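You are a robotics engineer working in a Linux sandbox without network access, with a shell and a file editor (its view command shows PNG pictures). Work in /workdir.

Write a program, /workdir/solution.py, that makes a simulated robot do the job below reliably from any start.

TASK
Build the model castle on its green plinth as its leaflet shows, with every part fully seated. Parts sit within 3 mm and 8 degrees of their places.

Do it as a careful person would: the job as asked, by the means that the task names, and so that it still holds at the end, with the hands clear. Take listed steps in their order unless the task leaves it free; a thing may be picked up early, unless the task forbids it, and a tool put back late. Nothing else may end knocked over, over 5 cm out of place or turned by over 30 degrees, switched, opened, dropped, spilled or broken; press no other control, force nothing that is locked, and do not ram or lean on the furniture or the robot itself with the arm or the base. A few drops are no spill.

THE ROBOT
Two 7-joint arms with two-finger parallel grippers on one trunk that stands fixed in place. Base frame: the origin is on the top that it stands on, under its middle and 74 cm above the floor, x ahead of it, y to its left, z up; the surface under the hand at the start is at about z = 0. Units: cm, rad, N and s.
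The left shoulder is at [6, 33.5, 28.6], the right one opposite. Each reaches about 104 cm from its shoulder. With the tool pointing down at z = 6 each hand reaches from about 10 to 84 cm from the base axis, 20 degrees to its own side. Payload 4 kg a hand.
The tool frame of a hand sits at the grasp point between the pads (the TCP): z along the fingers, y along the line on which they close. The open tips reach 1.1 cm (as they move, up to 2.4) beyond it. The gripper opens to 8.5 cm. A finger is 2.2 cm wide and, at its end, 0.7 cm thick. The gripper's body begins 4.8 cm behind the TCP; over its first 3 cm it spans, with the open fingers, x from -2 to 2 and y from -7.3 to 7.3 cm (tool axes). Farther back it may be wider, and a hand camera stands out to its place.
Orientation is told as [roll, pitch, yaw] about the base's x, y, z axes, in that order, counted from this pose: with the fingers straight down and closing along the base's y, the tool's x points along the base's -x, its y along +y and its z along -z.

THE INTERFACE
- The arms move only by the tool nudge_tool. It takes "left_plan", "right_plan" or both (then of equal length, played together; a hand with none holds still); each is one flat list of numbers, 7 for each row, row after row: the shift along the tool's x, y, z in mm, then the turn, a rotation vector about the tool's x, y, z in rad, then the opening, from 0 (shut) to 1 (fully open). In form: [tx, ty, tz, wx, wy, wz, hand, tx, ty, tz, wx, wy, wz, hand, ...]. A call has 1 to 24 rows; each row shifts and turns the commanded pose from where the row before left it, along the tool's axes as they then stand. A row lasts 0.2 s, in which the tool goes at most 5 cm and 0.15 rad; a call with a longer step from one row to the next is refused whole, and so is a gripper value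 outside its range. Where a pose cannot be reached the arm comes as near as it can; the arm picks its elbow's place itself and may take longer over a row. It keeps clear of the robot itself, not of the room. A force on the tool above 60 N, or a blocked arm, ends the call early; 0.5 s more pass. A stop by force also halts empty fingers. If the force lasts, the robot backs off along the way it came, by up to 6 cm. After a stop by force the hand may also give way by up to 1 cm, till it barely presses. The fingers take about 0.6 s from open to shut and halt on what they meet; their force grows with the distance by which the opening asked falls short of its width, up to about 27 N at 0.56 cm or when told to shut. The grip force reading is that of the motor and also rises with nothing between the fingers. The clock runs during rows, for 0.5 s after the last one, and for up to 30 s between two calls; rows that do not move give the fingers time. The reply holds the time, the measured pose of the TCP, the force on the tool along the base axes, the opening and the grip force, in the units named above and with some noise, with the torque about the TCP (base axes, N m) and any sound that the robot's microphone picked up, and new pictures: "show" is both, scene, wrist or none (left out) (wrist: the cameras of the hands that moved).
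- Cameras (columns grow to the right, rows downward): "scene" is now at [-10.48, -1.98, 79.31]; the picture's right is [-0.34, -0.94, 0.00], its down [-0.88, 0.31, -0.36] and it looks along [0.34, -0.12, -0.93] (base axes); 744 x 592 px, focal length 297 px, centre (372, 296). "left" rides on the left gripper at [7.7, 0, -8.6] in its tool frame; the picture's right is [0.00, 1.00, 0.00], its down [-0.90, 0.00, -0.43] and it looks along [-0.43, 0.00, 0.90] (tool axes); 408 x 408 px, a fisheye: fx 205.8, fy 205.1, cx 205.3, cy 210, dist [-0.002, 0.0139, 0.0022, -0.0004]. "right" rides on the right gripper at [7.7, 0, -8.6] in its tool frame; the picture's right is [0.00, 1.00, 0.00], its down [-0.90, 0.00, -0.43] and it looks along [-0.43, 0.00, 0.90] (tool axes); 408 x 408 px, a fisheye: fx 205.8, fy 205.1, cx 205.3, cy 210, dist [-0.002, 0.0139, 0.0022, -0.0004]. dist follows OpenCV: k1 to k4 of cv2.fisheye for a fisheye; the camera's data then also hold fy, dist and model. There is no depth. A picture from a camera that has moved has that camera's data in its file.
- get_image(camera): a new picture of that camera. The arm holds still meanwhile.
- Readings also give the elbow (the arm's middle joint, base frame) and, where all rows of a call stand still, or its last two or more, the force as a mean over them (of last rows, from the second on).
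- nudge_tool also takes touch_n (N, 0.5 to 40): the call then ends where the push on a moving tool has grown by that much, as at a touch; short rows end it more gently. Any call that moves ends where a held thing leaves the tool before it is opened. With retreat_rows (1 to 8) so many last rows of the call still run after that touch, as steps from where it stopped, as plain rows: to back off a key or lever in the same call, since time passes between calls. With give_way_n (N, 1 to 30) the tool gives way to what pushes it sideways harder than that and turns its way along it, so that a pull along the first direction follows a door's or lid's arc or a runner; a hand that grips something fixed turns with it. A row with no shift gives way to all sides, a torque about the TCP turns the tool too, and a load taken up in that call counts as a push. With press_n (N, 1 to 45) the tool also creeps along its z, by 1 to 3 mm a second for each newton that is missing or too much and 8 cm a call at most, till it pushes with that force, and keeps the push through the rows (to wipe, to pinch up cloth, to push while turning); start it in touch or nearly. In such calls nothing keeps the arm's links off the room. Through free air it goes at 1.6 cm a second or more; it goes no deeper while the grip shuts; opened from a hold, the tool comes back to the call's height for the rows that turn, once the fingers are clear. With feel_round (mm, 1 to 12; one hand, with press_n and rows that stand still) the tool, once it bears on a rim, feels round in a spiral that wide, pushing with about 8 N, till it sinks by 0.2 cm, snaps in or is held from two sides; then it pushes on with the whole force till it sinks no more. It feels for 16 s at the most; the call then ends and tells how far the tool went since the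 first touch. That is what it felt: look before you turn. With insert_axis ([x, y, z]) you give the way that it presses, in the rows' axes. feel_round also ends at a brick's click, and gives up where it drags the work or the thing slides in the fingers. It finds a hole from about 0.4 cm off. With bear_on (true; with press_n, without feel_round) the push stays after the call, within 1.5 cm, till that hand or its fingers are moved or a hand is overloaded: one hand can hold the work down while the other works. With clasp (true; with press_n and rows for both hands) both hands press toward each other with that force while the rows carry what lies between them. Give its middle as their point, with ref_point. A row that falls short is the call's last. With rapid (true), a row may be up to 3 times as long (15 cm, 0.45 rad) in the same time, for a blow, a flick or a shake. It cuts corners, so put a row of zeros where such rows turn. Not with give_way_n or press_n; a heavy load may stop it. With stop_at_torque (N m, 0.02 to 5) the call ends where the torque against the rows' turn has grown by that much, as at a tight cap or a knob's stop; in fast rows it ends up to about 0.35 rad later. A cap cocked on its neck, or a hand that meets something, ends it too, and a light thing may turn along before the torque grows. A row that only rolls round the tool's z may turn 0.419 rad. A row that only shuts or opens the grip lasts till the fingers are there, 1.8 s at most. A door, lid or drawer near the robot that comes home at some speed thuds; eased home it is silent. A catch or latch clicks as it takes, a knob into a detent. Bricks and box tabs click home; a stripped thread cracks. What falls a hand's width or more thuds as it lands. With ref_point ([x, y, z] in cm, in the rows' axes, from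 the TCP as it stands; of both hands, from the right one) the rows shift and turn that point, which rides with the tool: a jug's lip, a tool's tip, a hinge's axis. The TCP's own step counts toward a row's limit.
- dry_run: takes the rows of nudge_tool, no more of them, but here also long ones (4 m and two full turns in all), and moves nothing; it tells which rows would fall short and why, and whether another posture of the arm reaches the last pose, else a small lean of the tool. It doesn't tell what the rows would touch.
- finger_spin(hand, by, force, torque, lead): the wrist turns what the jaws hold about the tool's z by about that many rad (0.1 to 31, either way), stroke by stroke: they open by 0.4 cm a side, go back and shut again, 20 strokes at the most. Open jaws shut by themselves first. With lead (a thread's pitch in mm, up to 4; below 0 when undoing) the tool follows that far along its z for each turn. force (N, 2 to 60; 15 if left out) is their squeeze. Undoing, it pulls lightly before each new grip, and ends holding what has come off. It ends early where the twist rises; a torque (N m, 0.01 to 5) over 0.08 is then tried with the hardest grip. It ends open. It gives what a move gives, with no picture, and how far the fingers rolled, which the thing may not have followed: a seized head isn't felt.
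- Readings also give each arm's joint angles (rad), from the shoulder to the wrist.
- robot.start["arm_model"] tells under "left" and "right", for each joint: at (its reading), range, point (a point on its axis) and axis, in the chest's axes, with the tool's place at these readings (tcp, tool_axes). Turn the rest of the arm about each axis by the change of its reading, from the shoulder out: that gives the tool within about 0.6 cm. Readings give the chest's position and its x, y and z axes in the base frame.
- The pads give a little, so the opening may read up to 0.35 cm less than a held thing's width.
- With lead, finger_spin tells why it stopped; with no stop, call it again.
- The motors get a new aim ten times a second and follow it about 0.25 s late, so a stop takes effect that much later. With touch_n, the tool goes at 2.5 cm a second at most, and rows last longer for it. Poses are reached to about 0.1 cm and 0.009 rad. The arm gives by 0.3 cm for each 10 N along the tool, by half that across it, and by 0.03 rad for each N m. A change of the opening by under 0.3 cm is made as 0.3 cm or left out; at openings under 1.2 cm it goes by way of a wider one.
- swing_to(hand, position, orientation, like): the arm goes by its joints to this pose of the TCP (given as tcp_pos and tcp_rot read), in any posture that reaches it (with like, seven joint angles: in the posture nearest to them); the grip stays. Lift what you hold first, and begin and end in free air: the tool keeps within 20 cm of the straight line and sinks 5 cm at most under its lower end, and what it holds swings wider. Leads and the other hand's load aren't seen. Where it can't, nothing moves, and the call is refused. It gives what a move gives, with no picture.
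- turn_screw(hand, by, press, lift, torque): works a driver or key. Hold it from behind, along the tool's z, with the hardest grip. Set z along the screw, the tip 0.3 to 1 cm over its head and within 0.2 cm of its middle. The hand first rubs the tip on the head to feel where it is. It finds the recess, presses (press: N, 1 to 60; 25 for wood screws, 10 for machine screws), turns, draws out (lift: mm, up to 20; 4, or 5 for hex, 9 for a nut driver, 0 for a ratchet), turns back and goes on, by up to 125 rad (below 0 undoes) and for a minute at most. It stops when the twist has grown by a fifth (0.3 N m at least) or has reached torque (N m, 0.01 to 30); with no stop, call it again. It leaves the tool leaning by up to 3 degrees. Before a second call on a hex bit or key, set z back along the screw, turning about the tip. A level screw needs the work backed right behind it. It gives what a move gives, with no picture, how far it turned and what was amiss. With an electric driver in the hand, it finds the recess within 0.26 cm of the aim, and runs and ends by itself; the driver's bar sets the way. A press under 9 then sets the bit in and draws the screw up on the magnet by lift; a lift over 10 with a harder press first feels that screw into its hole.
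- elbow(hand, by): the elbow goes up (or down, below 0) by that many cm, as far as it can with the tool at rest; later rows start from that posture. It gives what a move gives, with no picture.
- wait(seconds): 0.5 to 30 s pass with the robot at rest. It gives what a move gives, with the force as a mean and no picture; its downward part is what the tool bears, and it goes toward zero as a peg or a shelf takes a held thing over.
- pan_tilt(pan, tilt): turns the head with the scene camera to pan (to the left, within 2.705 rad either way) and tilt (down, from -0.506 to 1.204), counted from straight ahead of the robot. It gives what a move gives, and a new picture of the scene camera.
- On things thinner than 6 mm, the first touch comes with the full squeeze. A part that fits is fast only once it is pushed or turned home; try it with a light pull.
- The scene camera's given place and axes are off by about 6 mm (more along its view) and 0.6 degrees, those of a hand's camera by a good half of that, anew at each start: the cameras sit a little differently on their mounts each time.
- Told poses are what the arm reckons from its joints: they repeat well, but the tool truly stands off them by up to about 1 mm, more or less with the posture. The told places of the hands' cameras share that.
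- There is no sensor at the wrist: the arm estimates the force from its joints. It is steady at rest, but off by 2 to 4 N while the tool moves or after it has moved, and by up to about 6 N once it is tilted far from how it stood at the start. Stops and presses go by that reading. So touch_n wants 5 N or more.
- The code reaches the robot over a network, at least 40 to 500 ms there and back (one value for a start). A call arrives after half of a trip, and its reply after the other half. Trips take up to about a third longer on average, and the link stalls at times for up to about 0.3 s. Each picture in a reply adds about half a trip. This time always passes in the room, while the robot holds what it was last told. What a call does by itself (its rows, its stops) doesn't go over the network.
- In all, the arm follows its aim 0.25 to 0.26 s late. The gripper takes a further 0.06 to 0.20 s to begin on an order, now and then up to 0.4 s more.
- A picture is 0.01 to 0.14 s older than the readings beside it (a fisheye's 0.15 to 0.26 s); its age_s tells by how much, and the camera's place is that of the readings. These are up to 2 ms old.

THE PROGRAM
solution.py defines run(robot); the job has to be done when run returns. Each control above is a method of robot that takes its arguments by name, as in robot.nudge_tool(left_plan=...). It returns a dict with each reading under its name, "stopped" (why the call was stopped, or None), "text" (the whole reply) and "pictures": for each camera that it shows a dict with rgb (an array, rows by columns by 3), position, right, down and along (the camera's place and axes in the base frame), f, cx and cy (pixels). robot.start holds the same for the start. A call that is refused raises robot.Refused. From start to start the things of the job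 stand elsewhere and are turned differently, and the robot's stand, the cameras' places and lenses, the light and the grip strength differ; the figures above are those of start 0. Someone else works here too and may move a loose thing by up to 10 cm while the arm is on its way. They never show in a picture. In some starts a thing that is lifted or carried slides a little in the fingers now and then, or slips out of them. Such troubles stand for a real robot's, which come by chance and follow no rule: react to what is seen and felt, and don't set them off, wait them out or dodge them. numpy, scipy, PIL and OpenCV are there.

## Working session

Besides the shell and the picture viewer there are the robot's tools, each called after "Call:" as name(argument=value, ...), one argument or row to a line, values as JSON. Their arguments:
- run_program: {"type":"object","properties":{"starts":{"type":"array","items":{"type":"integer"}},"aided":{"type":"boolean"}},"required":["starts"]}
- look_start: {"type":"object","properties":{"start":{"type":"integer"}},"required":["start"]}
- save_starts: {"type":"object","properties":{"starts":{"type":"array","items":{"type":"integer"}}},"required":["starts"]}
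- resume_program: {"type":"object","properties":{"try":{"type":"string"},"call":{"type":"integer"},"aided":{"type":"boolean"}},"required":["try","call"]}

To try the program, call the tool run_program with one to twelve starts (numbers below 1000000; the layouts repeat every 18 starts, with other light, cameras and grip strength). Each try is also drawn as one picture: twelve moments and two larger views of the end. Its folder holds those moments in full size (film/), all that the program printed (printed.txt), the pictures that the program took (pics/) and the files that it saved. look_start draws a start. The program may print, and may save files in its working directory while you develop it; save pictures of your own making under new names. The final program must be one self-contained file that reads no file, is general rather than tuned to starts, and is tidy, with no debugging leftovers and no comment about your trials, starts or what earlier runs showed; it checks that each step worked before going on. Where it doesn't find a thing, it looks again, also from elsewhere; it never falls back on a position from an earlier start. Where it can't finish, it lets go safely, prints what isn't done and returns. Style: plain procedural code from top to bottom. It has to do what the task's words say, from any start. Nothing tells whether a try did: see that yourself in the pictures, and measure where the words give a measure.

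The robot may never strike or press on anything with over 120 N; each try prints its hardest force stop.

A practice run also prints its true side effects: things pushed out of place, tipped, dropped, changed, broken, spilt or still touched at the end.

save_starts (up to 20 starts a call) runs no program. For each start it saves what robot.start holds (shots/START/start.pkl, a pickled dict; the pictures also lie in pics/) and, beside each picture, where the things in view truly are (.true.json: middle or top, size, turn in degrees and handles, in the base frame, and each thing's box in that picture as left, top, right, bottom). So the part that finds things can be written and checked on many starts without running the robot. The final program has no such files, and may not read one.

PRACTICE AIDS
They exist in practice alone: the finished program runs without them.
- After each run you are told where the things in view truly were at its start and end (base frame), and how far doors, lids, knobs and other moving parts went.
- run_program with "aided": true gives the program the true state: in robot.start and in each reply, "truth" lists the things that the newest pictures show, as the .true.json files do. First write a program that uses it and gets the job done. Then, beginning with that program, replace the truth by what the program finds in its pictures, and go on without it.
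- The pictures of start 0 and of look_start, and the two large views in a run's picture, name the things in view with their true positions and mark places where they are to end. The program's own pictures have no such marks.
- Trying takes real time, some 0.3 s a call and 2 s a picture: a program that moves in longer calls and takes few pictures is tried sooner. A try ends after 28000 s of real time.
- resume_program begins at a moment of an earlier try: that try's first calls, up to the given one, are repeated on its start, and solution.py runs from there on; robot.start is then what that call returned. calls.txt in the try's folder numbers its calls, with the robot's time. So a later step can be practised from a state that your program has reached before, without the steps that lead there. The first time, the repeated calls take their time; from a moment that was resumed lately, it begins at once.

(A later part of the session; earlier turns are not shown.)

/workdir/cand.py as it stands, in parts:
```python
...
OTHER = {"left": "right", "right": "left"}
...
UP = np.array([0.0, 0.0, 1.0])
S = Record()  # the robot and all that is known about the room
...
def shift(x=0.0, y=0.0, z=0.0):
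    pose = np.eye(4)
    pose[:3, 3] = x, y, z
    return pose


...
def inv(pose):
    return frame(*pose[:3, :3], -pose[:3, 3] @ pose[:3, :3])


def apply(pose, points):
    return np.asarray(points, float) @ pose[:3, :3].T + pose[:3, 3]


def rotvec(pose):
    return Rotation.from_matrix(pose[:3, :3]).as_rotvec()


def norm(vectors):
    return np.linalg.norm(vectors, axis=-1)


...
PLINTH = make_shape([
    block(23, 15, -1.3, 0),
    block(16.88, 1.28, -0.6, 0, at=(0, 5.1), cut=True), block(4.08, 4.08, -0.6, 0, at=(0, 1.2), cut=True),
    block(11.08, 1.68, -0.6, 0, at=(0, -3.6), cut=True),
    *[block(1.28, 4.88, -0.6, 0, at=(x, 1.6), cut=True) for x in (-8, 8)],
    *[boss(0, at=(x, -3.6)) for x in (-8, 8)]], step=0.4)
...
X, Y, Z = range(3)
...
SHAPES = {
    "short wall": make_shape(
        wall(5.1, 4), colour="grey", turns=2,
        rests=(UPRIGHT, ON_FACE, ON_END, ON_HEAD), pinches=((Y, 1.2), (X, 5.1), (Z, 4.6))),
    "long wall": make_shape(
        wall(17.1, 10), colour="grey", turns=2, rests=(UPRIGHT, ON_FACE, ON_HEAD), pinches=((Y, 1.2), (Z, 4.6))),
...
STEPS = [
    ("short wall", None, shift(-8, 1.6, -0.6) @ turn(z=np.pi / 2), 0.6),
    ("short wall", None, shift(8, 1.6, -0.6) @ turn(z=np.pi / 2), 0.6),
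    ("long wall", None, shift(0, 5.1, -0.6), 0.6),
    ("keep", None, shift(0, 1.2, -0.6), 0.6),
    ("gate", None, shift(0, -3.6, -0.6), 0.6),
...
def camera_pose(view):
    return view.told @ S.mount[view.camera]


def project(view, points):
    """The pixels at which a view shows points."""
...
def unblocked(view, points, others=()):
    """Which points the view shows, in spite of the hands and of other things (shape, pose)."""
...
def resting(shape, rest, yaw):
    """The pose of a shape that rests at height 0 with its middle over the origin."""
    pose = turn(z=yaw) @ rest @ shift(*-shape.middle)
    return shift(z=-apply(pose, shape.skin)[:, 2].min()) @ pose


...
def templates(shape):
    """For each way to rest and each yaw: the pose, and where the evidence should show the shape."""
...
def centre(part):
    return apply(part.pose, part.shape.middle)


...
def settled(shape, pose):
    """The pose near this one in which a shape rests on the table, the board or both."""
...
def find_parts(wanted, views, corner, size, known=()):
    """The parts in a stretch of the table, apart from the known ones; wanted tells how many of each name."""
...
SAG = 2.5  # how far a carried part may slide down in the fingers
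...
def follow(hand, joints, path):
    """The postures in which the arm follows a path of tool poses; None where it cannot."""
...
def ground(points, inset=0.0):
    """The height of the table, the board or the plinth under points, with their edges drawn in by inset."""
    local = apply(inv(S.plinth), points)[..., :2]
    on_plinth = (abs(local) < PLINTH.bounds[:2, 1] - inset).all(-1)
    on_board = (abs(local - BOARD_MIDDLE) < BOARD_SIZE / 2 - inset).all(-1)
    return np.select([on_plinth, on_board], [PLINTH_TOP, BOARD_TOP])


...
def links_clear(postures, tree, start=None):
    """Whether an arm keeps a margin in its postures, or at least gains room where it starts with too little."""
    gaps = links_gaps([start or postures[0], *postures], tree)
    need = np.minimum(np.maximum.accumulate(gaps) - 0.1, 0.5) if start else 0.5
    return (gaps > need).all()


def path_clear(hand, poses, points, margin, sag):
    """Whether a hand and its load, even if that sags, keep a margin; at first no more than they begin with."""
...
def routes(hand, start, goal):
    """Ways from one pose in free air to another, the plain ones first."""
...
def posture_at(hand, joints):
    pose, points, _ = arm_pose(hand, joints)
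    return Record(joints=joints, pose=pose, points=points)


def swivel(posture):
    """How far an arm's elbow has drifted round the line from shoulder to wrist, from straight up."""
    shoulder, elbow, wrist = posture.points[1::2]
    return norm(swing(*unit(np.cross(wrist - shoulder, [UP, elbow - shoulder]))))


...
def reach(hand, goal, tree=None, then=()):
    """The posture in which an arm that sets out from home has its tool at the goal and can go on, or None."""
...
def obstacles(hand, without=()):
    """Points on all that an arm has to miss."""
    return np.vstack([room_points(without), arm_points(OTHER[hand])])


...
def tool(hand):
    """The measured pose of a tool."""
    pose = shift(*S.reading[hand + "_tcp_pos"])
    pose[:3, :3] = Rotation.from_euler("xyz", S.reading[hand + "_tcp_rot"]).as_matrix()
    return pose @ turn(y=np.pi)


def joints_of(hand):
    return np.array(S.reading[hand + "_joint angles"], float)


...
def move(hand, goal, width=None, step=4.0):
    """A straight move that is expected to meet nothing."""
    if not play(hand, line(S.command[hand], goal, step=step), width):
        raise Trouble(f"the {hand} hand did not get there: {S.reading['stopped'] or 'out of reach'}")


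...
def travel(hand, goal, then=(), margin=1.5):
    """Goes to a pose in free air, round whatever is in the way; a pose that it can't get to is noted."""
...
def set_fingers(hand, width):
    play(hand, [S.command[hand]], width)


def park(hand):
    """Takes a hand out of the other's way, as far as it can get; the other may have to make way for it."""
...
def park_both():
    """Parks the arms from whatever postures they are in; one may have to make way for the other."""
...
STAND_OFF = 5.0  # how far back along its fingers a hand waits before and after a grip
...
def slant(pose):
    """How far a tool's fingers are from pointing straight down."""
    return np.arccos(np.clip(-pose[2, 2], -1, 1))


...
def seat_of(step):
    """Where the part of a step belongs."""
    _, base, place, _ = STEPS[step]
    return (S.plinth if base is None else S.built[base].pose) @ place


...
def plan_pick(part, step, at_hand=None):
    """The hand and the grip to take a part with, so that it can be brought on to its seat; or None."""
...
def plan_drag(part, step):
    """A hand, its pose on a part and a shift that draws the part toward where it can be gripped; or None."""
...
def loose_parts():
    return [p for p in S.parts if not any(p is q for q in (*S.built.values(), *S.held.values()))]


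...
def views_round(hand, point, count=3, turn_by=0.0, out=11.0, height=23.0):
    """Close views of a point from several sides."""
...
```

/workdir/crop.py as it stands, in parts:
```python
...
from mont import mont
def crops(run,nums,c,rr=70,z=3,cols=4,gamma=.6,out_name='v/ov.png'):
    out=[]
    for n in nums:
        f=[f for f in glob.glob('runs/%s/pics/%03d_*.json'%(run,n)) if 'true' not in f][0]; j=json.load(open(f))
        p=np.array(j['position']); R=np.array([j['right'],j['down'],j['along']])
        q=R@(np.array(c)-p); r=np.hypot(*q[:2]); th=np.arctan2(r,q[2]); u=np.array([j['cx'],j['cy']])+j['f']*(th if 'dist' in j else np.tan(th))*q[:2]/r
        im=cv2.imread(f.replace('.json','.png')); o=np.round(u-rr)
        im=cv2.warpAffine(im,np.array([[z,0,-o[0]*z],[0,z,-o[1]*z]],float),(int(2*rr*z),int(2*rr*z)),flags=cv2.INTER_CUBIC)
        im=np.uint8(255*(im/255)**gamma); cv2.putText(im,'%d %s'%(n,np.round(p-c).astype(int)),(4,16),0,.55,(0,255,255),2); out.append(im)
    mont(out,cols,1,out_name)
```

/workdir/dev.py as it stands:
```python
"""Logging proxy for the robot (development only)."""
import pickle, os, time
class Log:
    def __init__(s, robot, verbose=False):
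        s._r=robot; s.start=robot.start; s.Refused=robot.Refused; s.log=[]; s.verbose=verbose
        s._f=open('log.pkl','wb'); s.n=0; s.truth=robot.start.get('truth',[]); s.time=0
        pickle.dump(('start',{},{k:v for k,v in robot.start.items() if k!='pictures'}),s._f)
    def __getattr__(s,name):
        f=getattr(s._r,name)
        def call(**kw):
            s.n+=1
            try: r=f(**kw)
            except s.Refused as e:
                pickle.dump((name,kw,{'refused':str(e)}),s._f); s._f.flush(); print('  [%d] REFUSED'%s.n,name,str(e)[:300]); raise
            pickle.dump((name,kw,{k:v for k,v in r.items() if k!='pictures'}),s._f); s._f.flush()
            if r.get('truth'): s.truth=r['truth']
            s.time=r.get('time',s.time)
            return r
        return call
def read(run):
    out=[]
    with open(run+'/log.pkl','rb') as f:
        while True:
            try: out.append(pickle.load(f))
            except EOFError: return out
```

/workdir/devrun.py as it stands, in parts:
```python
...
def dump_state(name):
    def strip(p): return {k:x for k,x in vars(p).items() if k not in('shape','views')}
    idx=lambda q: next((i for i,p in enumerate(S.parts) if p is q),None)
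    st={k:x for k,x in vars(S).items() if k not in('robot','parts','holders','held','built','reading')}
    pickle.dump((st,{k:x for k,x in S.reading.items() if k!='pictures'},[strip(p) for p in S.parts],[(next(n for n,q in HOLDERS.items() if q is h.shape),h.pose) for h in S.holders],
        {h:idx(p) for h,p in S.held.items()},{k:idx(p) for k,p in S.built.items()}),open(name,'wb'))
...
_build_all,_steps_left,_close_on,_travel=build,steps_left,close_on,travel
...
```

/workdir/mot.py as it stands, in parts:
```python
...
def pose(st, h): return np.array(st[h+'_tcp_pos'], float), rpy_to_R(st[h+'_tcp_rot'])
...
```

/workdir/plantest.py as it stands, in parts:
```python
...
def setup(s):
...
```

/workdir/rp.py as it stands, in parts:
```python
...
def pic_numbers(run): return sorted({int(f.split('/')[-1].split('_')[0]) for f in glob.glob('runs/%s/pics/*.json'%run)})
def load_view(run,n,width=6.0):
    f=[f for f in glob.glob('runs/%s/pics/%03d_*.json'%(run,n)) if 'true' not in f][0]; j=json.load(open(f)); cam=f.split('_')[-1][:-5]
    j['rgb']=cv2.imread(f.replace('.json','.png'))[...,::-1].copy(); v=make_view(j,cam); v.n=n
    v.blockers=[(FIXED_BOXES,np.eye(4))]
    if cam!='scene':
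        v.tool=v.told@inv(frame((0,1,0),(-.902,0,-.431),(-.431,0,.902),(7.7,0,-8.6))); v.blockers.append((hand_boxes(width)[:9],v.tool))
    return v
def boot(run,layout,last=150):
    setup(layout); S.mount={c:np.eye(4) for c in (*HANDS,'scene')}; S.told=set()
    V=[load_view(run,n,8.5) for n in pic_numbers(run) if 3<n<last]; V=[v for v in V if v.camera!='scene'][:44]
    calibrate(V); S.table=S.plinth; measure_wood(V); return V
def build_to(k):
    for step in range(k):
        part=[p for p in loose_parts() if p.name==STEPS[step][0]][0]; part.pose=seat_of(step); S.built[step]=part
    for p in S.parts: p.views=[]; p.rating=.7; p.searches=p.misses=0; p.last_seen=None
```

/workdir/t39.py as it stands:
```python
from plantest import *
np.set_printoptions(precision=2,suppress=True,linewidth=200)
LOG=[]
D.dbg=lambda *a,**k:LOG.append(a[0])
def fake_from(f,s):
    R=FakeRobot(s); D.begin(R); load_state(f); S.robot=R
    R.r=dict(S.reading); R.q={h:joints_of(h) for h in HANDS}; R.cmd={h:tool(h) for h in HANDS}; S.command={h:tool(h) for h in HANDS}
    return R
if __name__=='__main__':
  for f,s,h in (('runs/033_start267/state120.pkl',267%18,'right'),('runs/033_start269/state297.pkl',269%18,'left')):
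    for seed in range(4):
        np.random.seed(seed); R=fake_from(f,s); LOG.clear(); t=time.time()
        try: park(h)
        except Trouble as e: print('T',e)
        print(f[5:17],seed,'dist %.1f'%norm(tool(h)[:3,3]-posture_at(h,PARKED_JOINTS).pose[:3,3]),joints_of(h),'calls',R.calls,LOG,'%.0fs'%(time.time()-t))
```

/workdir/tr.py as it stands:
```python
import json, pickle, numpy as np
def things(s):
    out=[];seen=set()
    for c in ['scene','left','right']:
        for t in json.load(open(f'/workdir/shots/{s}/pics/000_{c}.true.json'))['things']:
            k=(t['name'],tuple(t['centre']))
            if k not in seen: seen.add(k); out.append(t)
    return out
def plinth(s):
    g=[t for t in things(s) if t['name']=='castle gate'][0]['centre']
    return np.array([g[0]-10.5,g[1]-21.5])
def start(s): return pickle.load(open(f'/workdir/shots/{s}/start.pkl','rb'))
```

```bash
cd /workdir && cat fake.py; cat t40.py; cat devinit.py; for t in t3[0-8].py t4[1-3].py; do echo "$t: $(head -c 200 $t | tr '\n' ';')"; done
```

```text
"""Kinematic stand-in for the robot (development only); exec() after build.load."""
from tr import start as _start
class FakeRobot:
    class Refused(Exception): pass
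    def __init__(s,n):
        s.start=_start(n); s.r={k:v for k,v in s.start.items() if k!='pictures'}; s.calls=0; s.rows=0
        s.q={h:np.array(s.start[h+'_joint angles']) for h in HANDS}; s.cmd={}
        for h in HANDS:
            p=shift(*s.r[h+'_tcp_pos']); p[:3,:3]=Rotation.from_euler('xyz',s.r[h+'_tcp_rot']).as_matrix(); s.cmd[h]=p@turn(y=np.pi)
    def nudge_tool(s,**kw):
        s.calls+=1; s.r=dict(s.r); s.r['stopped']=None; s.r['text']=''
        for h in HANDS:
            if h+'_plan' not in kw: continue
            R=np.array(kw[h+'_plan']).reshape(-1,7); assert len(R)<=24; s.rows+=len(R)
            for r in R:
                assert norm(r[:3])<=50 and norm(r[3:6])<=.15,r
                g=s.cmd[h]@shift(*r[:3]/10)@turn(*r[3:6]); globals().update(JOINT_MARGIN=0); P=follow(h,s.q[h],[g]); globals().update(JOINT_MARGIN=.08)
                if P is None: s.r['text']='out of reach'; break
                s.cmd[h]=g; s.q[h]=P[0].joints
            s.r[h+'_tcp_pos']=s.cmd[h][:3,3].copy(); s.r[h+'_tcp_rot']=Rotation.from_matrix((s.cmd[h]@turn(y=-np.pi))[:3,:3]).as_euler('xyz')
            s.r[h+'_joint angles']=s.q[h]; s.r[h+'_grip_width']=R[-1,6]*8.5
        return s.r
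    def swing_to(s,hand,position,orientation,like):
        h=hand; s.swings=getattr(s,'swings',0)+1; s.calls+=1; s.r=dict(s.r)
        s.q[h]=np.array(like); s.cmd[h]=arm_pose(h,s.q[h])[0]; s.r[h+'_tcp_pos']=np.array(position); s.r[h+'_tcp_rot']=orientation; s.r[h+'_joint angles']=s.q[h]; return s.r
    def elbow(s,hand,by):
        h=hand; s.elbows=getattr(s,'elbows',0)+1; q=s.q[h]; Z=[]
        for _ in range(100):
            pose,points,axes=arm_pose(h,q); n=np.linalg.svd(np.vstack([np.cross(axes,pose[:3,3]-points).T,axes.T]))[2][-1]
            q=max((q+.03*k*n for k in (1,-1)),key=lambda q:arm_pose(h,q)[1][3,2]); Z.append((q,arm_pose(h,q)[1][3,2]))
        q=next(q for q,z in Z if z>Z[-1][1]-.5); P=follow(h,q,[s.cmd[h]])
        if P: s.q[h]=P[0].joints; s.r=dict(s.r); s.r[h+'_joint angles']=s.q[h]
        return s.r
    def get_image(s,camera): return {}
    def pan_tilt(s,**k): return s.r
from t39 import *
D.photograph=lambda c: Record()
import random
def parked(h): return norm(tool(h)[:3,3]-posture_at(h,PARKED_JOINTS).pose[:3,3])<2.5
for s in map(int,sys.argv[1:]):
    setup(s); np.random.seed(s); random.seed(s); LOG.clear(); t=time.time(); bad=[]
    S.dead_ends=[]
    for p in S.parts: p.views=[]
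    parts,holders=S.parts,S.holders; S.parts=[]; S.holders=[]
    park_both()
    nv=0
    for h in HANDS:
        park(OTHER[h]); nv+=len(view_plinth(h))
    V=view_table(); park('left'); park('right')
    if not(parked('left') and parked('right')): bad.append('survey')
    S.parts,S.holders=parts,holders; few=0
    for k in range(24):
        h=random.choice(HANDS); spot=on_table(random.uniform(-55,55),random.uniform(-30,22),1)
        if random.random()<.7: h=hand_near(spot)
        v=views_round(h,spot,random.choice((3,4,5)),random.choice((0,1,2)))
        if not parked(OTHER[h]): bad.append((k,OTHER[h])); dump_state('cache/stuck_%d_%d.pkl'%(s,k))
        if h==hand_near(spot) and len(v)<2: few+=1; bad.append(('few',h,len(v),spot[:2].round()))
    print(s,nv,len(V),bad,Counter(LOG),'%.0fs'%(time.time()-t),flush=True)
from tr import things as _things, plinth as _plinth
import pickle
TRUE={'short castle wall':'short wall','long castle wall':'long wall','castle keep':'keep','castle gate':'gate','portcullis':'portcullis','gatehouse top':'gatehouse top','grey tower foot':'tower foot','white turret':'turret','blue turret roof':'roof','keep battlement':'battlement','red flag':'flag'}
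REF=pickle.load(open('/workdir/cache/ref.pkl','rb'))
def dev_start(robot, s, parts=True):
    begin(robot)
    p=_plinth(s); S.table=S.plinth=shift(p[0],p[1],2.2)@turn(z=-np.pi/2)
    S.leaflet=S.plinth@shift(0,22.5,-1.8)@turn(x=-0.523)
    if parts: S.parts=[Record(name=n,pose=p,shape=SHAPES[n]) for n,p in REF[s]]
t30.py: from ov import *;import json,glob;from PIL import Image;run=sys.argv[1]; c=np.array([float(a) for a in sys.argv[2:5]]); lo,hi=int(sys.argv[5]),int(sys.argv[6]);d=glob.glob('/workdir/runs/%s*'%run)[0];
t31.py: from devrun import *;load_state('runs/032_start231/state763.pkl');print({k:v for k,v in S.reading.items() if k not in('text','truth')});print(S.reading['text'][:900]);for h in HANDS:;    p=posture_at(
t32.py: from devrun import *;import glob,pickle,sys,dev;PY={};for d in sorted(sum([glob.glob('runs/%s_*'%r) for r in sys.argv[1:]],[])):;    try: L=dev.read(d);    except Exception as e: print(d,e); continue;
t33.py: import dev,numpy as np;L=dev.read('runs/032_start231');for i in range(759,768):;    n,k,r=L[i]; p=k.get('right_plan');    if 'right_elbow' in r: print(i,n,len(p)//7 if p else '',r['right_tcp_pos'],r['
t34.py: # rectify the right wall from several views;from ov import *;import json,glob;d='/workdir/runs/032_start231'; P=np.array([30.46,11.74]);best=[];for f in glob.glob(d+'/pics/*.json'):;    if 'true' in f
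t35.py: from rv import *;import time;R=RV('032_start237'); load_state('runs/032_start237/state678.pkl'); prepare();for sh in SHAPES.values(): sh.templates=list(templates(sh));port=next(p for p in S.parts if p
t36.py: from rv import *;import time;R=RV('032_start237'); load_state('runs/032_start237/state678.pkl'); prepare();port=next(p for p in S.parts if p.name=='portcullis');port.shape.rests=port.shape.rests[:2];f
t37.py: from t19 import *;def state(f,hand):;    load_state(f); print(f,'plinth',S.plinth[:3,3]);    for h in HANDS:;        p=posture_at(h,joints_of(h)); print(' ',h,'tcp',tool(h)[:3,3],'z',tool(h)[:3,2],'J'
t38.py: from t19 import *;load_state('runs/033_start267/state120.pkl'); hand='right'; pts=obstacles(hand); st=S.command[hand]; b=hand_boxes(opening(hand));path=list(routes(hand,st,home(hand).pose))[0]; P=[st,
t41.py: import t19;from t39 import *;why=t19.why;D.dbg=lambda *a,**k:LOG.append(a[0]);def state(f,s,hand):;    R=fake_from(f,s); print(f,'plinth',S.plinth[:3,3]);    for h in HANDS:;        p=posture_at(h,joi
t42.py: from t39 import *;import dev,glob;D.begin(FakeRobot(0));for r in sorted(glob.glob('runs/03[123]_start*')+glob.glob('runs/029_start*')):;    L=dev.read(r); o=[];    for h in ('left','right'):;        J
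t43.py: from t39 import *;import traceback; D.truth_error=lambda *a:0;D.look_from=lambda *a,**k:None;for sh in SHAPES.values(): sh.templates=list(templates(sh));def T(name,f):;    R=fake_from('runs/033_start2
```

```bash
cd /workdir && cat > carrysim.py <<'E'
from plantest import *
np.set_printoptions(precision=2,suppress=True,linewidth=200)
D.photograph=lambda c: Record(); D.truth_error=lambda *a:''
EV=[]; Z=[]
_play,_gh,_fr=D.play,D.go_home,D.find_route
def play(hand,path,width=None,**o):
    p=S.held[hand]
    if p and not QUIET[0]:
        a=S.command[hand]
        for b in path:
            Z.append((p.name,apply(b@p.in_hand,p.shape.middle)[2]-p.shape.middle[2],max(norm(b[:3,3]-a[:3,3])/4,norm(rotvec(inv(a)@b))/.135), (abs(apply(inv(S.plinth),b[:3,3])[:2])<(14,10)).all())); a=b
    return _play(hand,path,width,**o)
QUIET=[0]; D.play=play
def why(hand,goal,then,margin):
    points=obstacles(hand); tree,now=cKDTree(points),posture_at(hand,joints_of(hand)); now.pose=S.command[hand]; r=Counter()
    for path in routes(hand,now.pose,goal):
        P=follow(hand,now.joints,[*path,*then])
        r['ik' if not P else 'links' if not links_clear(P,tree,now) else 'path' if not path_clear(hand,[now.pose,*path],points,margin,SAG) else 'swivel%.1f'%swivel(P[-1])]+=1
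    return dict(r)
def go_home(hand):
    if S.held[hand]:
        f=sys._getframe(1).f_locals
        EV.append('HOME %s %s %s'%(S.held[hand].name,hand[0],why(hand,f['goal'],f['then'],f['margin']) if 'then' in f else ''))
    _gh(hand)
D.go_home=go_home
def grab(hand,part,grip):
    move(hand,part.pose@grip.pose); D.set_fingers(hand,grip.width)
    part.in_hand=part.as_taken=inv(grip.pose); S.held[hand],part.grip,part.failures,part.by_its_edge=part,grip,0,False
def take(part,pick):
    part.pose=part.pose@pick.spin; hand,goal=pick.hand,part.pose@pick.pose
    park(OTHER[hand]); set_fingers(hand,pick.width+pick.play)
    travel(hand,goal@shift(z=-STAND_OFF),[goal,shift(z=STAND_OFF)@goal],margin=min(pick.margin,1.0))
    grab(hand,part,pick); QUIET[0]=1; move(hand,shift(z=STAND_OFF)@S.command[hand]); QUIET[0]=0
def feel_toward(hand,goal,step=0):
    QUIET[0]=1; move(hand,goal); QUIET[0]=0; return 0
def feel_in(hand,part,step,spin): feel_toward(hand,seat_of(step)@spin@inv(part.in_hand)); return 0
def inspect(hand,part): views_round(hand,centre(part))
nothing=lambda *a,**k:None
D.__dict__.update(take=take,feel_toward=feel_toward,feel_in=feel_in,inspect=inspect,sight_seat=nothing,check_pennant=nothing,point_pennant=nothing,astray=nothing,check_castle=nothing,measure_hold=nothing,
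   close_on=lambda h,p,g,**k:grab(h,p,g),fit_pose=lambda sh,pose,*a,**k:Record(pose=pose),_check_castle=nothing)
if __name__=='__main__':
  for s in map(int,sys.argv[1:]):
    setup(s); EV.clear(); Z.clear(); t=time.time(); S.told=set(); np.random.seed(s)
    for p in S.parts: p.views=[]; p.rating=.7; p.searches=p.misses=0; p.last_seen=None
    park_both(); D._build_all()
    z=np.array([q[1:] for q in Z],float); w=z[:,1]
    print(s,'built',len(S.built),'rows %.0f'%w.sum(),'>9: %.0f >14: %.0f >19: %.0f castle %.0f'%(w[z[:,0]>9].sum(),w[z[:,0]>14].sum(),w[z[:,0]>19].sum(),w[z[:,2]>0].sum()),'%.0fs'%(time.time()-t),*EV,sep=' | ',flush=True)
E
(python3 carrysim.py 2 4 5 7 > o1 2>&1 &) ; timeout 560 python3 carrysim.py 8 13 15 17 > o2 2>&1; sleep 5; cat o1 o2 | cut -c1-900
```

```text
Traceback (most recent call last):
  File "/workdir/carrysim.py", line 43, in <module>
    setup(s); EV.clear(); Z.clear(); t=time.time(); S.told=set(); np.random.seed(s)
    ~~~~~^^^
  File "/workdir/plantest.py", line 9, in setup
    D._load(s); S.parts=[Record(name=n,shape=SHAPES[n],pose=p) for n,p in pickle.load(open('cache/found%d.pkl'%s,'rb'))]
    ~~~~~~~^^^
  File "/workdir/devrun.py", line 43, in _load
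    S.table=S.plinth; S.leaflet=find_leaflet(V)
                                ~~~~~~~~~~~~^^^
  File "/workdir/src/50_looking.py", line 77, in find_leaflet
    rough = best_supported(LEAFLET, starts, from_head, spread, (10, 10, 6, 4)).pose
            ~~~~~~~~~~~~~~^^^^^^^^^^^^^^^^^^^^^^^^^^^^^^^^^^^^^^^^^^^^^^^^^^^^
  File "/workdir/src/20_edges.py", line 183, in best_supported
    return max((fit_pose(shape, start, *details) for start in starts), key=lambda fit: fit.support)
  File "/workdir/src/20_edges.py", line 183, in <lambda>
    return max((fit_pose(shape, start, *details) for start in starts), key=lambda fit: fit.support)
                                                                                       ^^^^^^^^^^^
AttributeError: 'types.SimpleNamespace' object has no attribute 'support'
Traceback (most recent call last):
  File "/workdir/carrysim.py", line 43, in <module>
    setup(s); EV.clear(); Z.clear(); t=time.time(); S.told=set(); np.random.seed(s)
    ~~~~~^^^
  File "/workdir/plantest.py", line 9, in setup
    D._load(s); S.parts=[Record(name=n,shape=SHAPES[n],pose=p) for n,p in pickle.load(open('cache/found%d.pkl'%s,'rb'))]
    ~~~~~~~^^^
  File "/workdir/devrun.py", line 43, in _load
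    S.table=S.plinth; S.leaflet=find_leaflet(V)
                                ~~~~~~~~~~~~^^^
  File "/workdir/src/50_looking.py", line 77, in find_leaflet
    rough = best_supported(LEAFLET, starts, from_head, spread, (10, 10, 6, 4)).pose
            ~~~~~~~~~~~~~~^^^^^^^^^^^^^^^^^^^^^^^^^^^^^^^^^^^^^^^^^^^^^^^^^^^^
  File "/workdir/src/20_edges.py", line 183, in best_supported
    return max((fit_pose(shape, start, *details) for start in starts), key=lambda fit: fit.support)
  File "/workdir/src/20_edges.py", line 183, in <lambda>
    return max((fit_pose(shape, start, *details) for start in starts), key=lambda fit: fit.support)
                                                                                       ^^^^^^^^^^^
AttributeError: 'types.SimpleNamespace' object has no attribute 'support'
```

```bash
cd /workdir && sed -i 's/Record(pose=pose),_check/Record(pose=pose,support=0) if sh is not LEAFLET else _fp(sh,pose,*a,**k),_check/; s/^nothing=/_fp=D.fit_pose; nothing=/' carrysim.py && (python3 carrysim.py 2 4 5 7 > o1 2>&1 &) ; timeout 560 python3 carrysim.py 8 13 15 17 > o2 2>&1; sleep 15; cat o1 o2 | cut -c1-900
```

```text
2 | built | 15 | rows 376 | >9: 327 >14: 242 >19: 12 castle 189 | 55s | HOME keep l {'ik': 30} | HOME roof r {'path': 2, 'ik': 27, 'links': 1}
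4 | built | 15 | rows 370 | >9: 338 >14: 222 >19: 63 castle 169 | 62s | HOME tower foot r {'path': 1, 'links': 3, 'ik': 26}
5 | built | 15 | rows 426 | >9: 371 >14: 247 >19: 40 castle 184 | 79s | HOME short wall r {'ik': 26, 'path': 3, 'swivel0.8': 1}
turret: the right hand did not get there: no way
7 | built | 15 | rows 502 | >9: 468 >14: 352 >19: 75 castle 234 | 91s | HOME battlement r {'ik': 23, 'swivel0.9': 2, 'swivel0.8': 2, 'links': 2, 'path': 1}
8 | built | 15 | rows 495 | >9: 447 >14: 314 >19: 163 castle 208 | 150s | HOME gatehouse top l  | HOME tower foot r {'path': 9, 'ik': 20, 'links': 1} | HOME roof l {'ik': 30}
13 | built | 15 | rows 394 | >9: 386 >14: 302 >19: 71 castle 207 | 80s
15 | built | 15 | rows 413 | >9: 395 >14: 292 >19: 89 castle 186 | 104s | HOME tower foot r {'ik': 28, 'path': 2} | HOME turret r {'path': 2, 'ik': 27, 'links': 1} | HOME roof r {'path': 4, 'ik': 25, 'links': 1}
17 | built | 15 | rows 329 | >9: 319 >14: 245 >19: 96 castle 182 | 45s
```

```bash
cd /workdir && cat > t45.py <<'E'
import carrysim as C
from carrysim import *
N=[0]
def go_home(hand):
    if S.held[hand]:
        f=sys._getframe(1).f_locals
        if 'then' in f:
            N[0]+=1; dump_state('cache/home_%d_%d.pkl'%(s,N[0])); pickle.dump((hand,f['goal'],f['then'],f['margin']),open('cache/homeg_%d_%d.pkl'%(s,N[0]),'wb'))
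            print(s,N[0],S.held[hand].name,hand,'J',joints_of(hand),'from',tool(hand)[:3,3],'sl %.1f'%slant(tool(hand)),'to',f['goal'][:3,3],'sl %.1f'%slant(f['goal']),'Jgoal',getattr(reach(hand,f['goal']),'joints',None),flush=True)
    C._gh(hand)
D.go_home=go_home
for s in map(int,sys.argv[1:]):
    setup(s); S.told=set(); np.random.seed(s); N[0]=0
    for p in S.parts: p.views=[]; p.rating=.7; p.searches=p.misses=0; p.last_seen=None
    park_both(); D._build_all()
E
(python3 t45.py 2 4 5 7 > o1 2>&1 &) ; timeout 560 python3 t45.py 8 15 > o2 2>&1; sleep 30; cat o1 o2 | cut -c1-300
```

```text
2 1 keep left J [ 1.61  0.66 -0.13  1.92  1.13  0.58  1.14] from [ 12.41 -18.79   8.71] sl 0.5 to [44.52  3.23 10.55] sl 1.0 Jgoal [-0.34  0.96 -0.6   2.05 -1.29  0.59  2.77]
2 2 roof right J [ 1.3   1.26 -0.23  0.4   0.22  1.49  2.57] from [22.12 36.45  8.29] sl 0.0 to [26.91  9.51 16.59] sl 0.0 Jgoal [ 0.92  0.55 -0.3   1.62  0.18  1.    0.3 ]
4 1 tower foot right J [ 1.28  0.92 -0.16  1.15  0.15  1.08  3.07] from [18.59 26.64  8.5 ] sl 0.0 to [26.43  3.03 16.49] sl 0.0 Jgoal [ 0.58  0.51 -0.68  1.82  0.39  0.95  2.5 ]
5 1 short wall right J [ 0.23  0.44  0.57  2.41  0.04  0.81 -2.63] from [ 17.41 -41.47  10.83] sl 0.5 to [46.61  0.45 11.72] sl 0.5 Jgoal [ 0.34  1.1  -0.56  0.91  0.15  1.63  2.4 ]
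8 1 tower foot right J [ 1.19  0.9  -0.27  1.27  0.15  0.76  0.34] from [18.18 31.76  8.47] sl 0.3 to [17.67 -7.53  8.5 ] sl 0.3 Jgoal [ 0.49  0.52 -0.56  2.22  0.09  0.62  2.06]
8 2 roof left J [-0.8   0.52  0.36  2.15 -0.4   0.78 -2.96] from [23.26 56.19  7.91] sl 0.3 to [21.9   8.48 19.73] sl 0.0 Jgoal [ 1.    0.11  0.01  2.14 -0.    0.89 -2.56]
15 1 tower foot right J [ 0.73  0.57  0.26  1.91 -0.22  0.68 -2.96] from [ 41.85 -10.89   8.5 ] sl 0.0 to [26.54 20.08 16.49] sl 0.0 Jgoal [ 1.    0.77 -0.39  1.24  0.29  1.19  0.69]
15 2 turret right J [ 1.37  1.22 -0.03  0.45  0.02  1.48  2.93] from [19.62 36.51  9.2 ] sl 0.0 to [26.89 19.48 17.19] sl 0.0 Jgoal [ 1.03  0.74 -0.31  1.25  0.22  1.19  0.23]
15 3 roof right J [ 1.44  1.28  0.43  0.38 -0.49  1.26 -2.84] from [20.28 45.31  8.44] sl 0.3 to [26.88  3.29 19.87] sl 0.3 Jgoal [ 0.94  0.56 -0.29  1.53  0.25  1.34  0.27]
```

```bash
cd /workdir && cat > slips2.py <<'E'
import dev,glob,numpy as np,sys,re
for d in sorted(glob.glob('runs/02[4-9]*_start*')+glob.glob('runs/03*_start*')):
    try: L=dev.read(d)
    except Exception: continue
    pl=next((t['centre'] for _,_,q in L for t in q.get('truth',[]) if 'plinth' in t['name']),None)
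    if pl is None: continue
    D=open(d+'/dbg.txt').read(); o=[]
    for m in re.finditer(r'^ *(\d+) +\d+ \| TROUBLE the (.*?) has slipped out of the (\w+)',D,re.M):
        i=int(m[1])
        if 'INJECT drop' in D[max(0,m.start()-200):m.start()]: continue
        p=np.array(L[i][2][m[3]+'_tcp_pos'])-(pl[0],pl[1],0)
        o.append('%s(%.0f %.0f %.0f)%s'%(m[2].split()[-1],*p,'*' if abs(p[0])<9 and abs(p[1])<13 else ''))
    if o: print(d[5:8],d.split('start')[1],*o)
E
python3 slips2.py; cat runs/036_start*/printed.txt runs/035_start*/printed.txt | grep -c slipped
```

```text
024 50 battlement(-11 -24 8)
024 53 portcullis(1 -15 21) portcullis(-4 0 13)*
025 43 portcullis(-4 0 18)* portcullis(7 -11 26)*
025 57 wall(21 -24 8)
027 39 wall(17 -23 27)
028 43 portcullis(-5 17 27) portcullis(-3 28 21)
029 216 turret(17 29 9) roof(-1 19 20)
029 217 turret(10 21 21) flag(6 -16 17)
029 219 top(2 22 9) roof(1 34 8)
029 220 foot(1 -18 22) battlement(5 -26 26) battlement(5 -26 8)
029 221 top(6 32 10)
031 225 top(5 28 12) flag(11 -34 11)
031 228 wall(5 0 14)*
031 229 keep(0 -23 19) keep(-3 -29 10) keep(-8 -21 20) gate(10 25 20) foot(-14 0 9) battlement(-12 -38 8)
032 231 wall(2 -8 14)* wall(9 -11 20) flag(11 -34 11)
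032 232 wall(-0 -8 14)* foot(-0 14 11)
032 233 wall(7 -29 10)
032 237 keep(0 -21 21)
033 256 gate(16 -6 12)
033 259 wall(8 -10 24)* wall(16 -15 10) wall(14 -11 20)
033 260 flag(6 -16 17) flag(8 -22 19)
033 269 portcullis(-4 0 23)*
034 278 gate(10 10 20) battlement(-14 -3 8) flag(11 -34 11)
034 283 portcullis(-1 -10 21)* turret(-3 12 16)*
034 287 foot(-11 13 9) turret(-2 16 8)
14
```

```bash
cd /workdir && cat > t46.py <<'E'
from rp import *
name=sys.argv[1]; step=[s[0] for s in STEPS].index(name); lay=int(sys.argv[2]); setup(lay); build_to(step); S.told=set()
part=[p for p in loose_parts() if p.name==name][0]; rng=np.random.default_rng(lay); out=Counter(); t=time.time()
others=[p for p in S.parts if p is not part]
pts=cKDTree(np.vstack([apply(p.pose,p.shape.skin) for p in others]+[apply(S.plinth,PLINTH.skin)]))
n=0
while n<int(sys.argv[3]):
    u,v=rng.uniform(-17,17),rng.uniform(-13,13); rest=part.shape.rests[rng.integers(1,len(part.shape.rests))]
    spot=apply(S.plinth,(u,v,0))*(1,1,0); yaw=rng.uniform(0,6.28)
    pose=shift(*spot+UP*ground(spot))@resting(part.shape,rest,yaw); sk=apply(pose,part.shape.skin)
    if np.ptp(ground(sk))>0: continue
    hi=sk[sk[:,2]>ground(spot)+.2]
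    if pts.query(hi)[0].min()<.15: continue
    part.pose=settled(part.shape,pose); n+=1; S.dead_ends=[]
    gap=(abs(apply(inv(S.plinth),sk)[:,:2])-PLINTH.bounds[:2,1]).max(1).min()
    P=plan_pick(part,step); r=LAST[0]+(' tight' if P.margin<.2 else '') if P else 'drag' if plan_drag(part,step) else 'NONE'
    where='on' if gap<0 else 'near' if gap<1.2 else 'off'; out[where,r]+=1
    if not P: print('  u %.1f v %.1f yaw %.0f gap %.1f'%(u,v,np.degrees(yaw),gap),r,flush=True)
print(name,sorted(out.items()),'%.0fs'%(time.time()-t))
E
(timeout 570 python3 t46.py flag 16 30 > o1 2>&1 &) ; timeout 560 python3 t46.py "tower foot" 16 24 > o2 2>&1; sleep 10; cat o1 o2 | cut -c1-400
```

```text
  u 2.3 v -1.8 yaw 125 gap -7.3 NONE
  u 6.1 v 2.1 yaw 263 gap -6.9 NONE
  u 6.8 v 3.4 yaw 2 gap -5.4 NONE
  u -6.2 v 4.4 yaw 72 gap -5.7 NONE
  u -2.3 v -9.8 yaw 333 gap 1.7 drag
  u -14.2 v 4.6 yaw 108 gap 0.7 drag
  u 5.6 v -0.7 yaw 224 gap -7.1 NONE
  u 6.9 v -0.1 yaw 23 gap -5.7 NONE
  u -7.4 v 3.6 yaw 329 gap -5.9 NONE
tower foot [(('near', 'hand over'), 2), (('near', 'set down'), 6), (('off', 'hand over'), 11), (('off', 'set down'), 5)] 85s
```

```bash
cd /workdir && sleep 60; cat o1 | cut -c1-400; pgrep -f t46.py
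```

```text
  u 2.3 v -1.8 yaw 125 gap -7.3 NONE
  u 6.1 v 2.1 yaw 263 gap -6.9 NONE
  u 6.8 v 3.4 yaw 2 gap -5.4 NONE
  u -6.2 v 4.4 yaw 72 gap -5.7 NONE
  u -2.3 v -9.8 yaw 333 gap 1.7 drag
  u -14.2 v 4.6 yaw 108 gap 0.7 drag
  u 5.6 v -0.7 yaw 224 gap -7.1 NONE
  u 6.9 v -0.1 yaw 23 gap -5.7 NONE
  u -7.4 v 3.6 yaw 329 gap -5.9 NONE
  u -14.5 v -6.1 yaw 246 gap 2.6 drag
  u -14.3 v -8.3 yaw 265 gap 2.3 drag
  u -13.7 v 9.9 yaw 55 gap 1.5 drag
  u 12.7 v -6.3 yaw 86 gap 0.2 NONE
15962
15965
```

```bash
cd /workdir && cat o1 | tail -4 | cut -c1-400; cat runs/036_start304/printed.txt; tail -5 runs/036_start304/calls.txt | cut -c1-200; ls runs/036_start304 runs/036_start304/pics | head -20
```

```text
  u -14.5 v -6.1 yaw 246 gap 2.6 drag
  u -14.3 v -8.3 yaw 265 gap 2.3 drag
  u -13.7 v 9.9 yaw 55 gap 1.5 drag
  u 12.7 v -6.3 yaw 86 gap 0.2 NONE
short wall: the short wall has slipped out of the left hand
keep: the keep has slipped out of the right hand
the short wall is not in its seat
short wall: the short wall has slid in the left hand
roof: the roof has slipped out of the left hand
the roof is not in its seat
flag: the flag has slipped out of the right hand
the roof is not in its seat
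the roof is not in its seat
the turret is not in its seat
the short wall is not in its seat
short wall: the short wall does not go in
short wall: the short wall has slid in the right hand
the tower foot is not in its seat
tower foot: the left hand did not get hold of the tower foot
tower foot: the right hand did not get hold of the tower foot
the long wall is not in its seat
long wall: the long wall has slipped out of the left hand
Not done: tower foot, turret, roof, flag
2047 4975.1 s nudge_tool
2048 4976.5 s nudge_tool
2049 4979.1 s nudge_tool
2050 4981.7 s nudge_tool
2051 4987.1 s nudge_tool
runs/036_start304:
calls.txt
film
film.png
pics
printed.txt
solution.py

runs/036_start304/pics:
000_left.json
000_left.png
000_right.json
000_right.png
000_scene.json
000_scene.png
001_scene.json
001_scene.png
002_scene.json
002_scene.png
003_scene.json
```

```bash
cd /workdir && cat > t47.py <<'E'
from rp import *
run='036_start304'; boot(run,16); c=np.array([26.8,15.1,3.0]); N=pic_numbers(run); print(N[-1])
rows=[]
for n in N:
    if n<1100: continue
    v=load_view(run,n)
    if v.camera=='scene': continue
    d=norm(camera_pose(v)[:3,3]-c)
    if d<19 and unblocked(v,c[None])[0]: rows.append((n,round(d)))
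print(rows)
from PIL import Image
sel=[r[0] for r in rows][-12:]; tiles=[]
for n in sel:
    v=load_view(run,n); x,y=project(v,c).astype(int); im=np.pad(v.rgb,((70,70),(70,70),(0,0)))[y:y+140,x:x+140]; im=cv2.resize(im,None,fx=2.2,fy=2.2,interpolation=cv2.INTER_CUBIC); cv2.putText(im,str(n),(4,16),0,.5,(255,255,0)); tiles.append(im)
while len(tiles)%4: tiles.append(0*tiles[0])
Image.fromarray(np.vstack([np.hstack(tiles[i:i+4]) for i in range(0,len(tiles),4)])).save('v/ov.png')
E
python3 t47.py; cat o1 | tail -2 | cut -c1-400
```

```text
2124
[(1410, 18), (1632, 17), (1854, 18), (1946, 16), (1956, 14), (1961, 16), (1971, 19), (2124, 17)]
  u 12.7 v -6.3 yaw 86 gap 0.2 NONE
  u -16.7 v -6.7 yaw 92 gap 3.9 drag
```

View /workdir/v/ov.png

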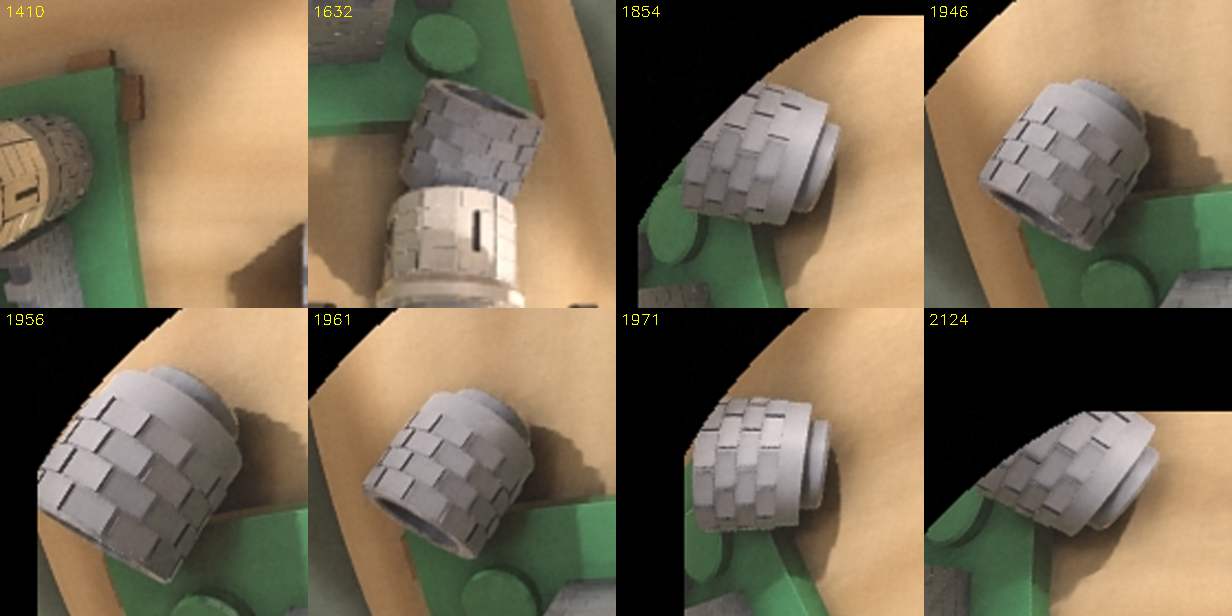

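```bash
cd /workdir && cat > t48.py <<'E'
from rp import *
run='036_start304'; boot(run,16); N=pic_numbers(run); o=[]
for n in N:
    if n<1620: continue
    v=load_view(run,n)
    if v.camera=='scene': continue
    t=v.tool
    if t[2,3]<12.5: o.append('%d%s%s sl%.1f'%(n,v.camera[0],(t@shift(z=5))[:3,3].round(1),slant(t)))
print(*o,sep='\n')
E
python3 t48.py;  cat o1 | tail -2 | cut -c1-400
```

```text
1629l[35.3 18.3  8. ] sl0.7
1632l[28.3 19.7  4.3] sl0.7
1665l[34.3 23.6  7.8] sl0.7
1673l[28.2 19.8  4.4] sl0.6
1719r[27.9 19.6  4.8] sl0.4
1755l[35.9 18.1  8.1] sl0.6
1765l[34.8 17.3  8.3] sl0.7
1778l[28.3 19.6  4.6] sl0.4
1790l[46.5 28.1  7.9] sl0.7
1800l[41.  23.3  3.5] sl0.0
1833l[43.  31.3  7.7] sl0.7
1854l[40.9 23.3  3.5] sl0.0
1888l[43.  31.4  7.7] sl0.7
1899l[36.8  8.8  8. ] sl0.7
1906l[35.5 -2.4  6.9] sl0.0
1937l[35.7  8.8  7.8] sl0.8
1946l[35.5  6.6  6.5] sl0.3
1956l[35.4  5.1  2.8] sl0.3
1961l[35.4  6.4  6.5] sl0.3
1963l[39.4 16.   7.9] sl0.7
1971l[41.  23.1  3.4] sl0.0
2002l[39.8 32.   7.6] sl0.7
2008l[46.7 27.7  8.4] sl0.6
2010l[45.3 29.   8. ] sl0.7
2021l[40.8 23.5  3.5] sl0.0
2053l[43.  31.4  7.7] sl0.7
2073l[40.8 23.   3.7] sl0.0
2104l[39.8 31.8  7.6] sl0.7
2110l[46.8 27.8  8.4] sl0.6
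2112l[45.3 28.9  8. ] sl0.7
2124l[41.1 23.3  3.5] sl0.0
  u -16.7 v -6.7 yaw 92 gap 3.9 drag
  u -0.7 v 10.7 yaw 311 gap 0.4 drag
```

```bash
cd /workdir && python3 - <<'E'
from PIL import Image
import glob
fs=[glob.glob('runs/036_start304/pics/%d_*.png'%n)[0] for n in (1778,1800,2021)]
ims=[Image.open(f).convert('RGB') for f in fs]; W=Image.new('RGB',(408*3,408))
for i,m in enumerate(ims): W.paste(m,(408*i,0))
W.save('v/ov.png')
E
```

```text
(no output)
```

View /workdir/v/ov.png

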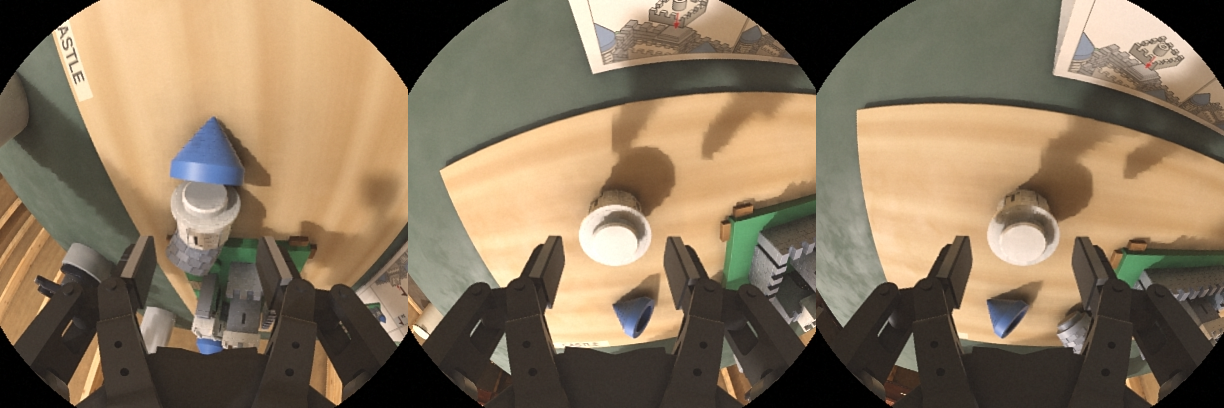

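```bash
cd /workdir && pkill -f t46.py; cat o1 | tail -1 | cut -c1-400; cat > t49.py <<'E'
from rp import *
for sh in SHAPES.values(): sh.templates=list(templates(sh))
run='036_start304'; boot(run,16); N=pic_numbers(run); build_to(7); o=[]
for p in loose_parts(): p.pose=None
for n in N:
    if 1778<n<1860:
        v=load_view(run,n); o.append('%d%s%s'%(n,v.camera[0],camera_pose(v)[:3,3].round()))
print(*o)
E
python3 t49.py
```

```text
flag [(('near', 'NONE'), 1), (('near', 'drag'), 2), (('off', 'drag'), 6), (('off', 'hand over tight'), 14), (('on', 'NONE'), 7)] 229s
1790l[48. 31. 22.] 1793l[31. 27. 22.] 1797l[43. 13. 22.] 1800l[48. 22. 16.] 1809r[ 32. -12.  27.] 1811r[44.  4. 27.] 1813r[28. 15. 27.] 1816r[17. -0. 27.] 1821l[30. 25. 25.] 1823l[36. 14. 25.] 1826l[49. 16. 25.] 1829l[50. 29. 25.] 1831l[38. 34. 25.] 1833l[42. 34. 22.] 1836l[30. 25. 22.] 1840l[39. 13. 22.] 1842l[51. 22. 22.] 1844l[49. 30. 22.] 1847l[31. 28. 22.] 1851l[42. 13. 22.] 1854l[34. 24. 16.]
```

```bash
cd /workdir && cat >> t49.py <<'E'
V=[load_view(run,n) for n in (1821,1823,1826,1829,1831)]; known=list(S.built.values())
for want in ({'tower foot':1},{'turret':1},{'tower foot':1,'turret':1},{'tower foot':1,'turret':1,'roof':1}):
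    t=time.time(); F=find_parts(want,V,np.array([41,23.])-20,(40,40),known)
    print(want,[(f.name,round(f.rating,2),centre(f).round(1),round(f.pose[2,2],2)) for f in F],'%.0fs'%(time.time()-t))
E
python3 t49.py | tail -4
```

```text
{'tower foot': 1} [('tower foot', np.float64(0.51), array([40.3, 23.4,  3. ]), np.float64(1.0))] 4s
{'turret': 1} [('turret', np.float64(0.78), array([40.3, 23.4,  3. ]), np.float64(1.0))] 1s
{'tower foot': 1, 'turret': 1} [('turret', np.float64(0.78), array([40.3, 23.4,  3. ]), np.float64(1.0)), ('tower foot', np.float64(0.49), array([26.7, 14.9,  3.6]), np.float64(0.42))] 6s
{'tower foot': 1, 'turret': 1, 'roof': 1} [('turret', np.float64(0.78), array([40.3, 23.4,  3. ]), np.float64(1.0)), ('roof', np.float64(0.76), array([28.8, 24.5,  2.2]), np.float64(-0.57)), ('tower foot', np.float64(0.49), array([26.7, 14.9,  3.6]), np.float64(0.42))] 6s
```

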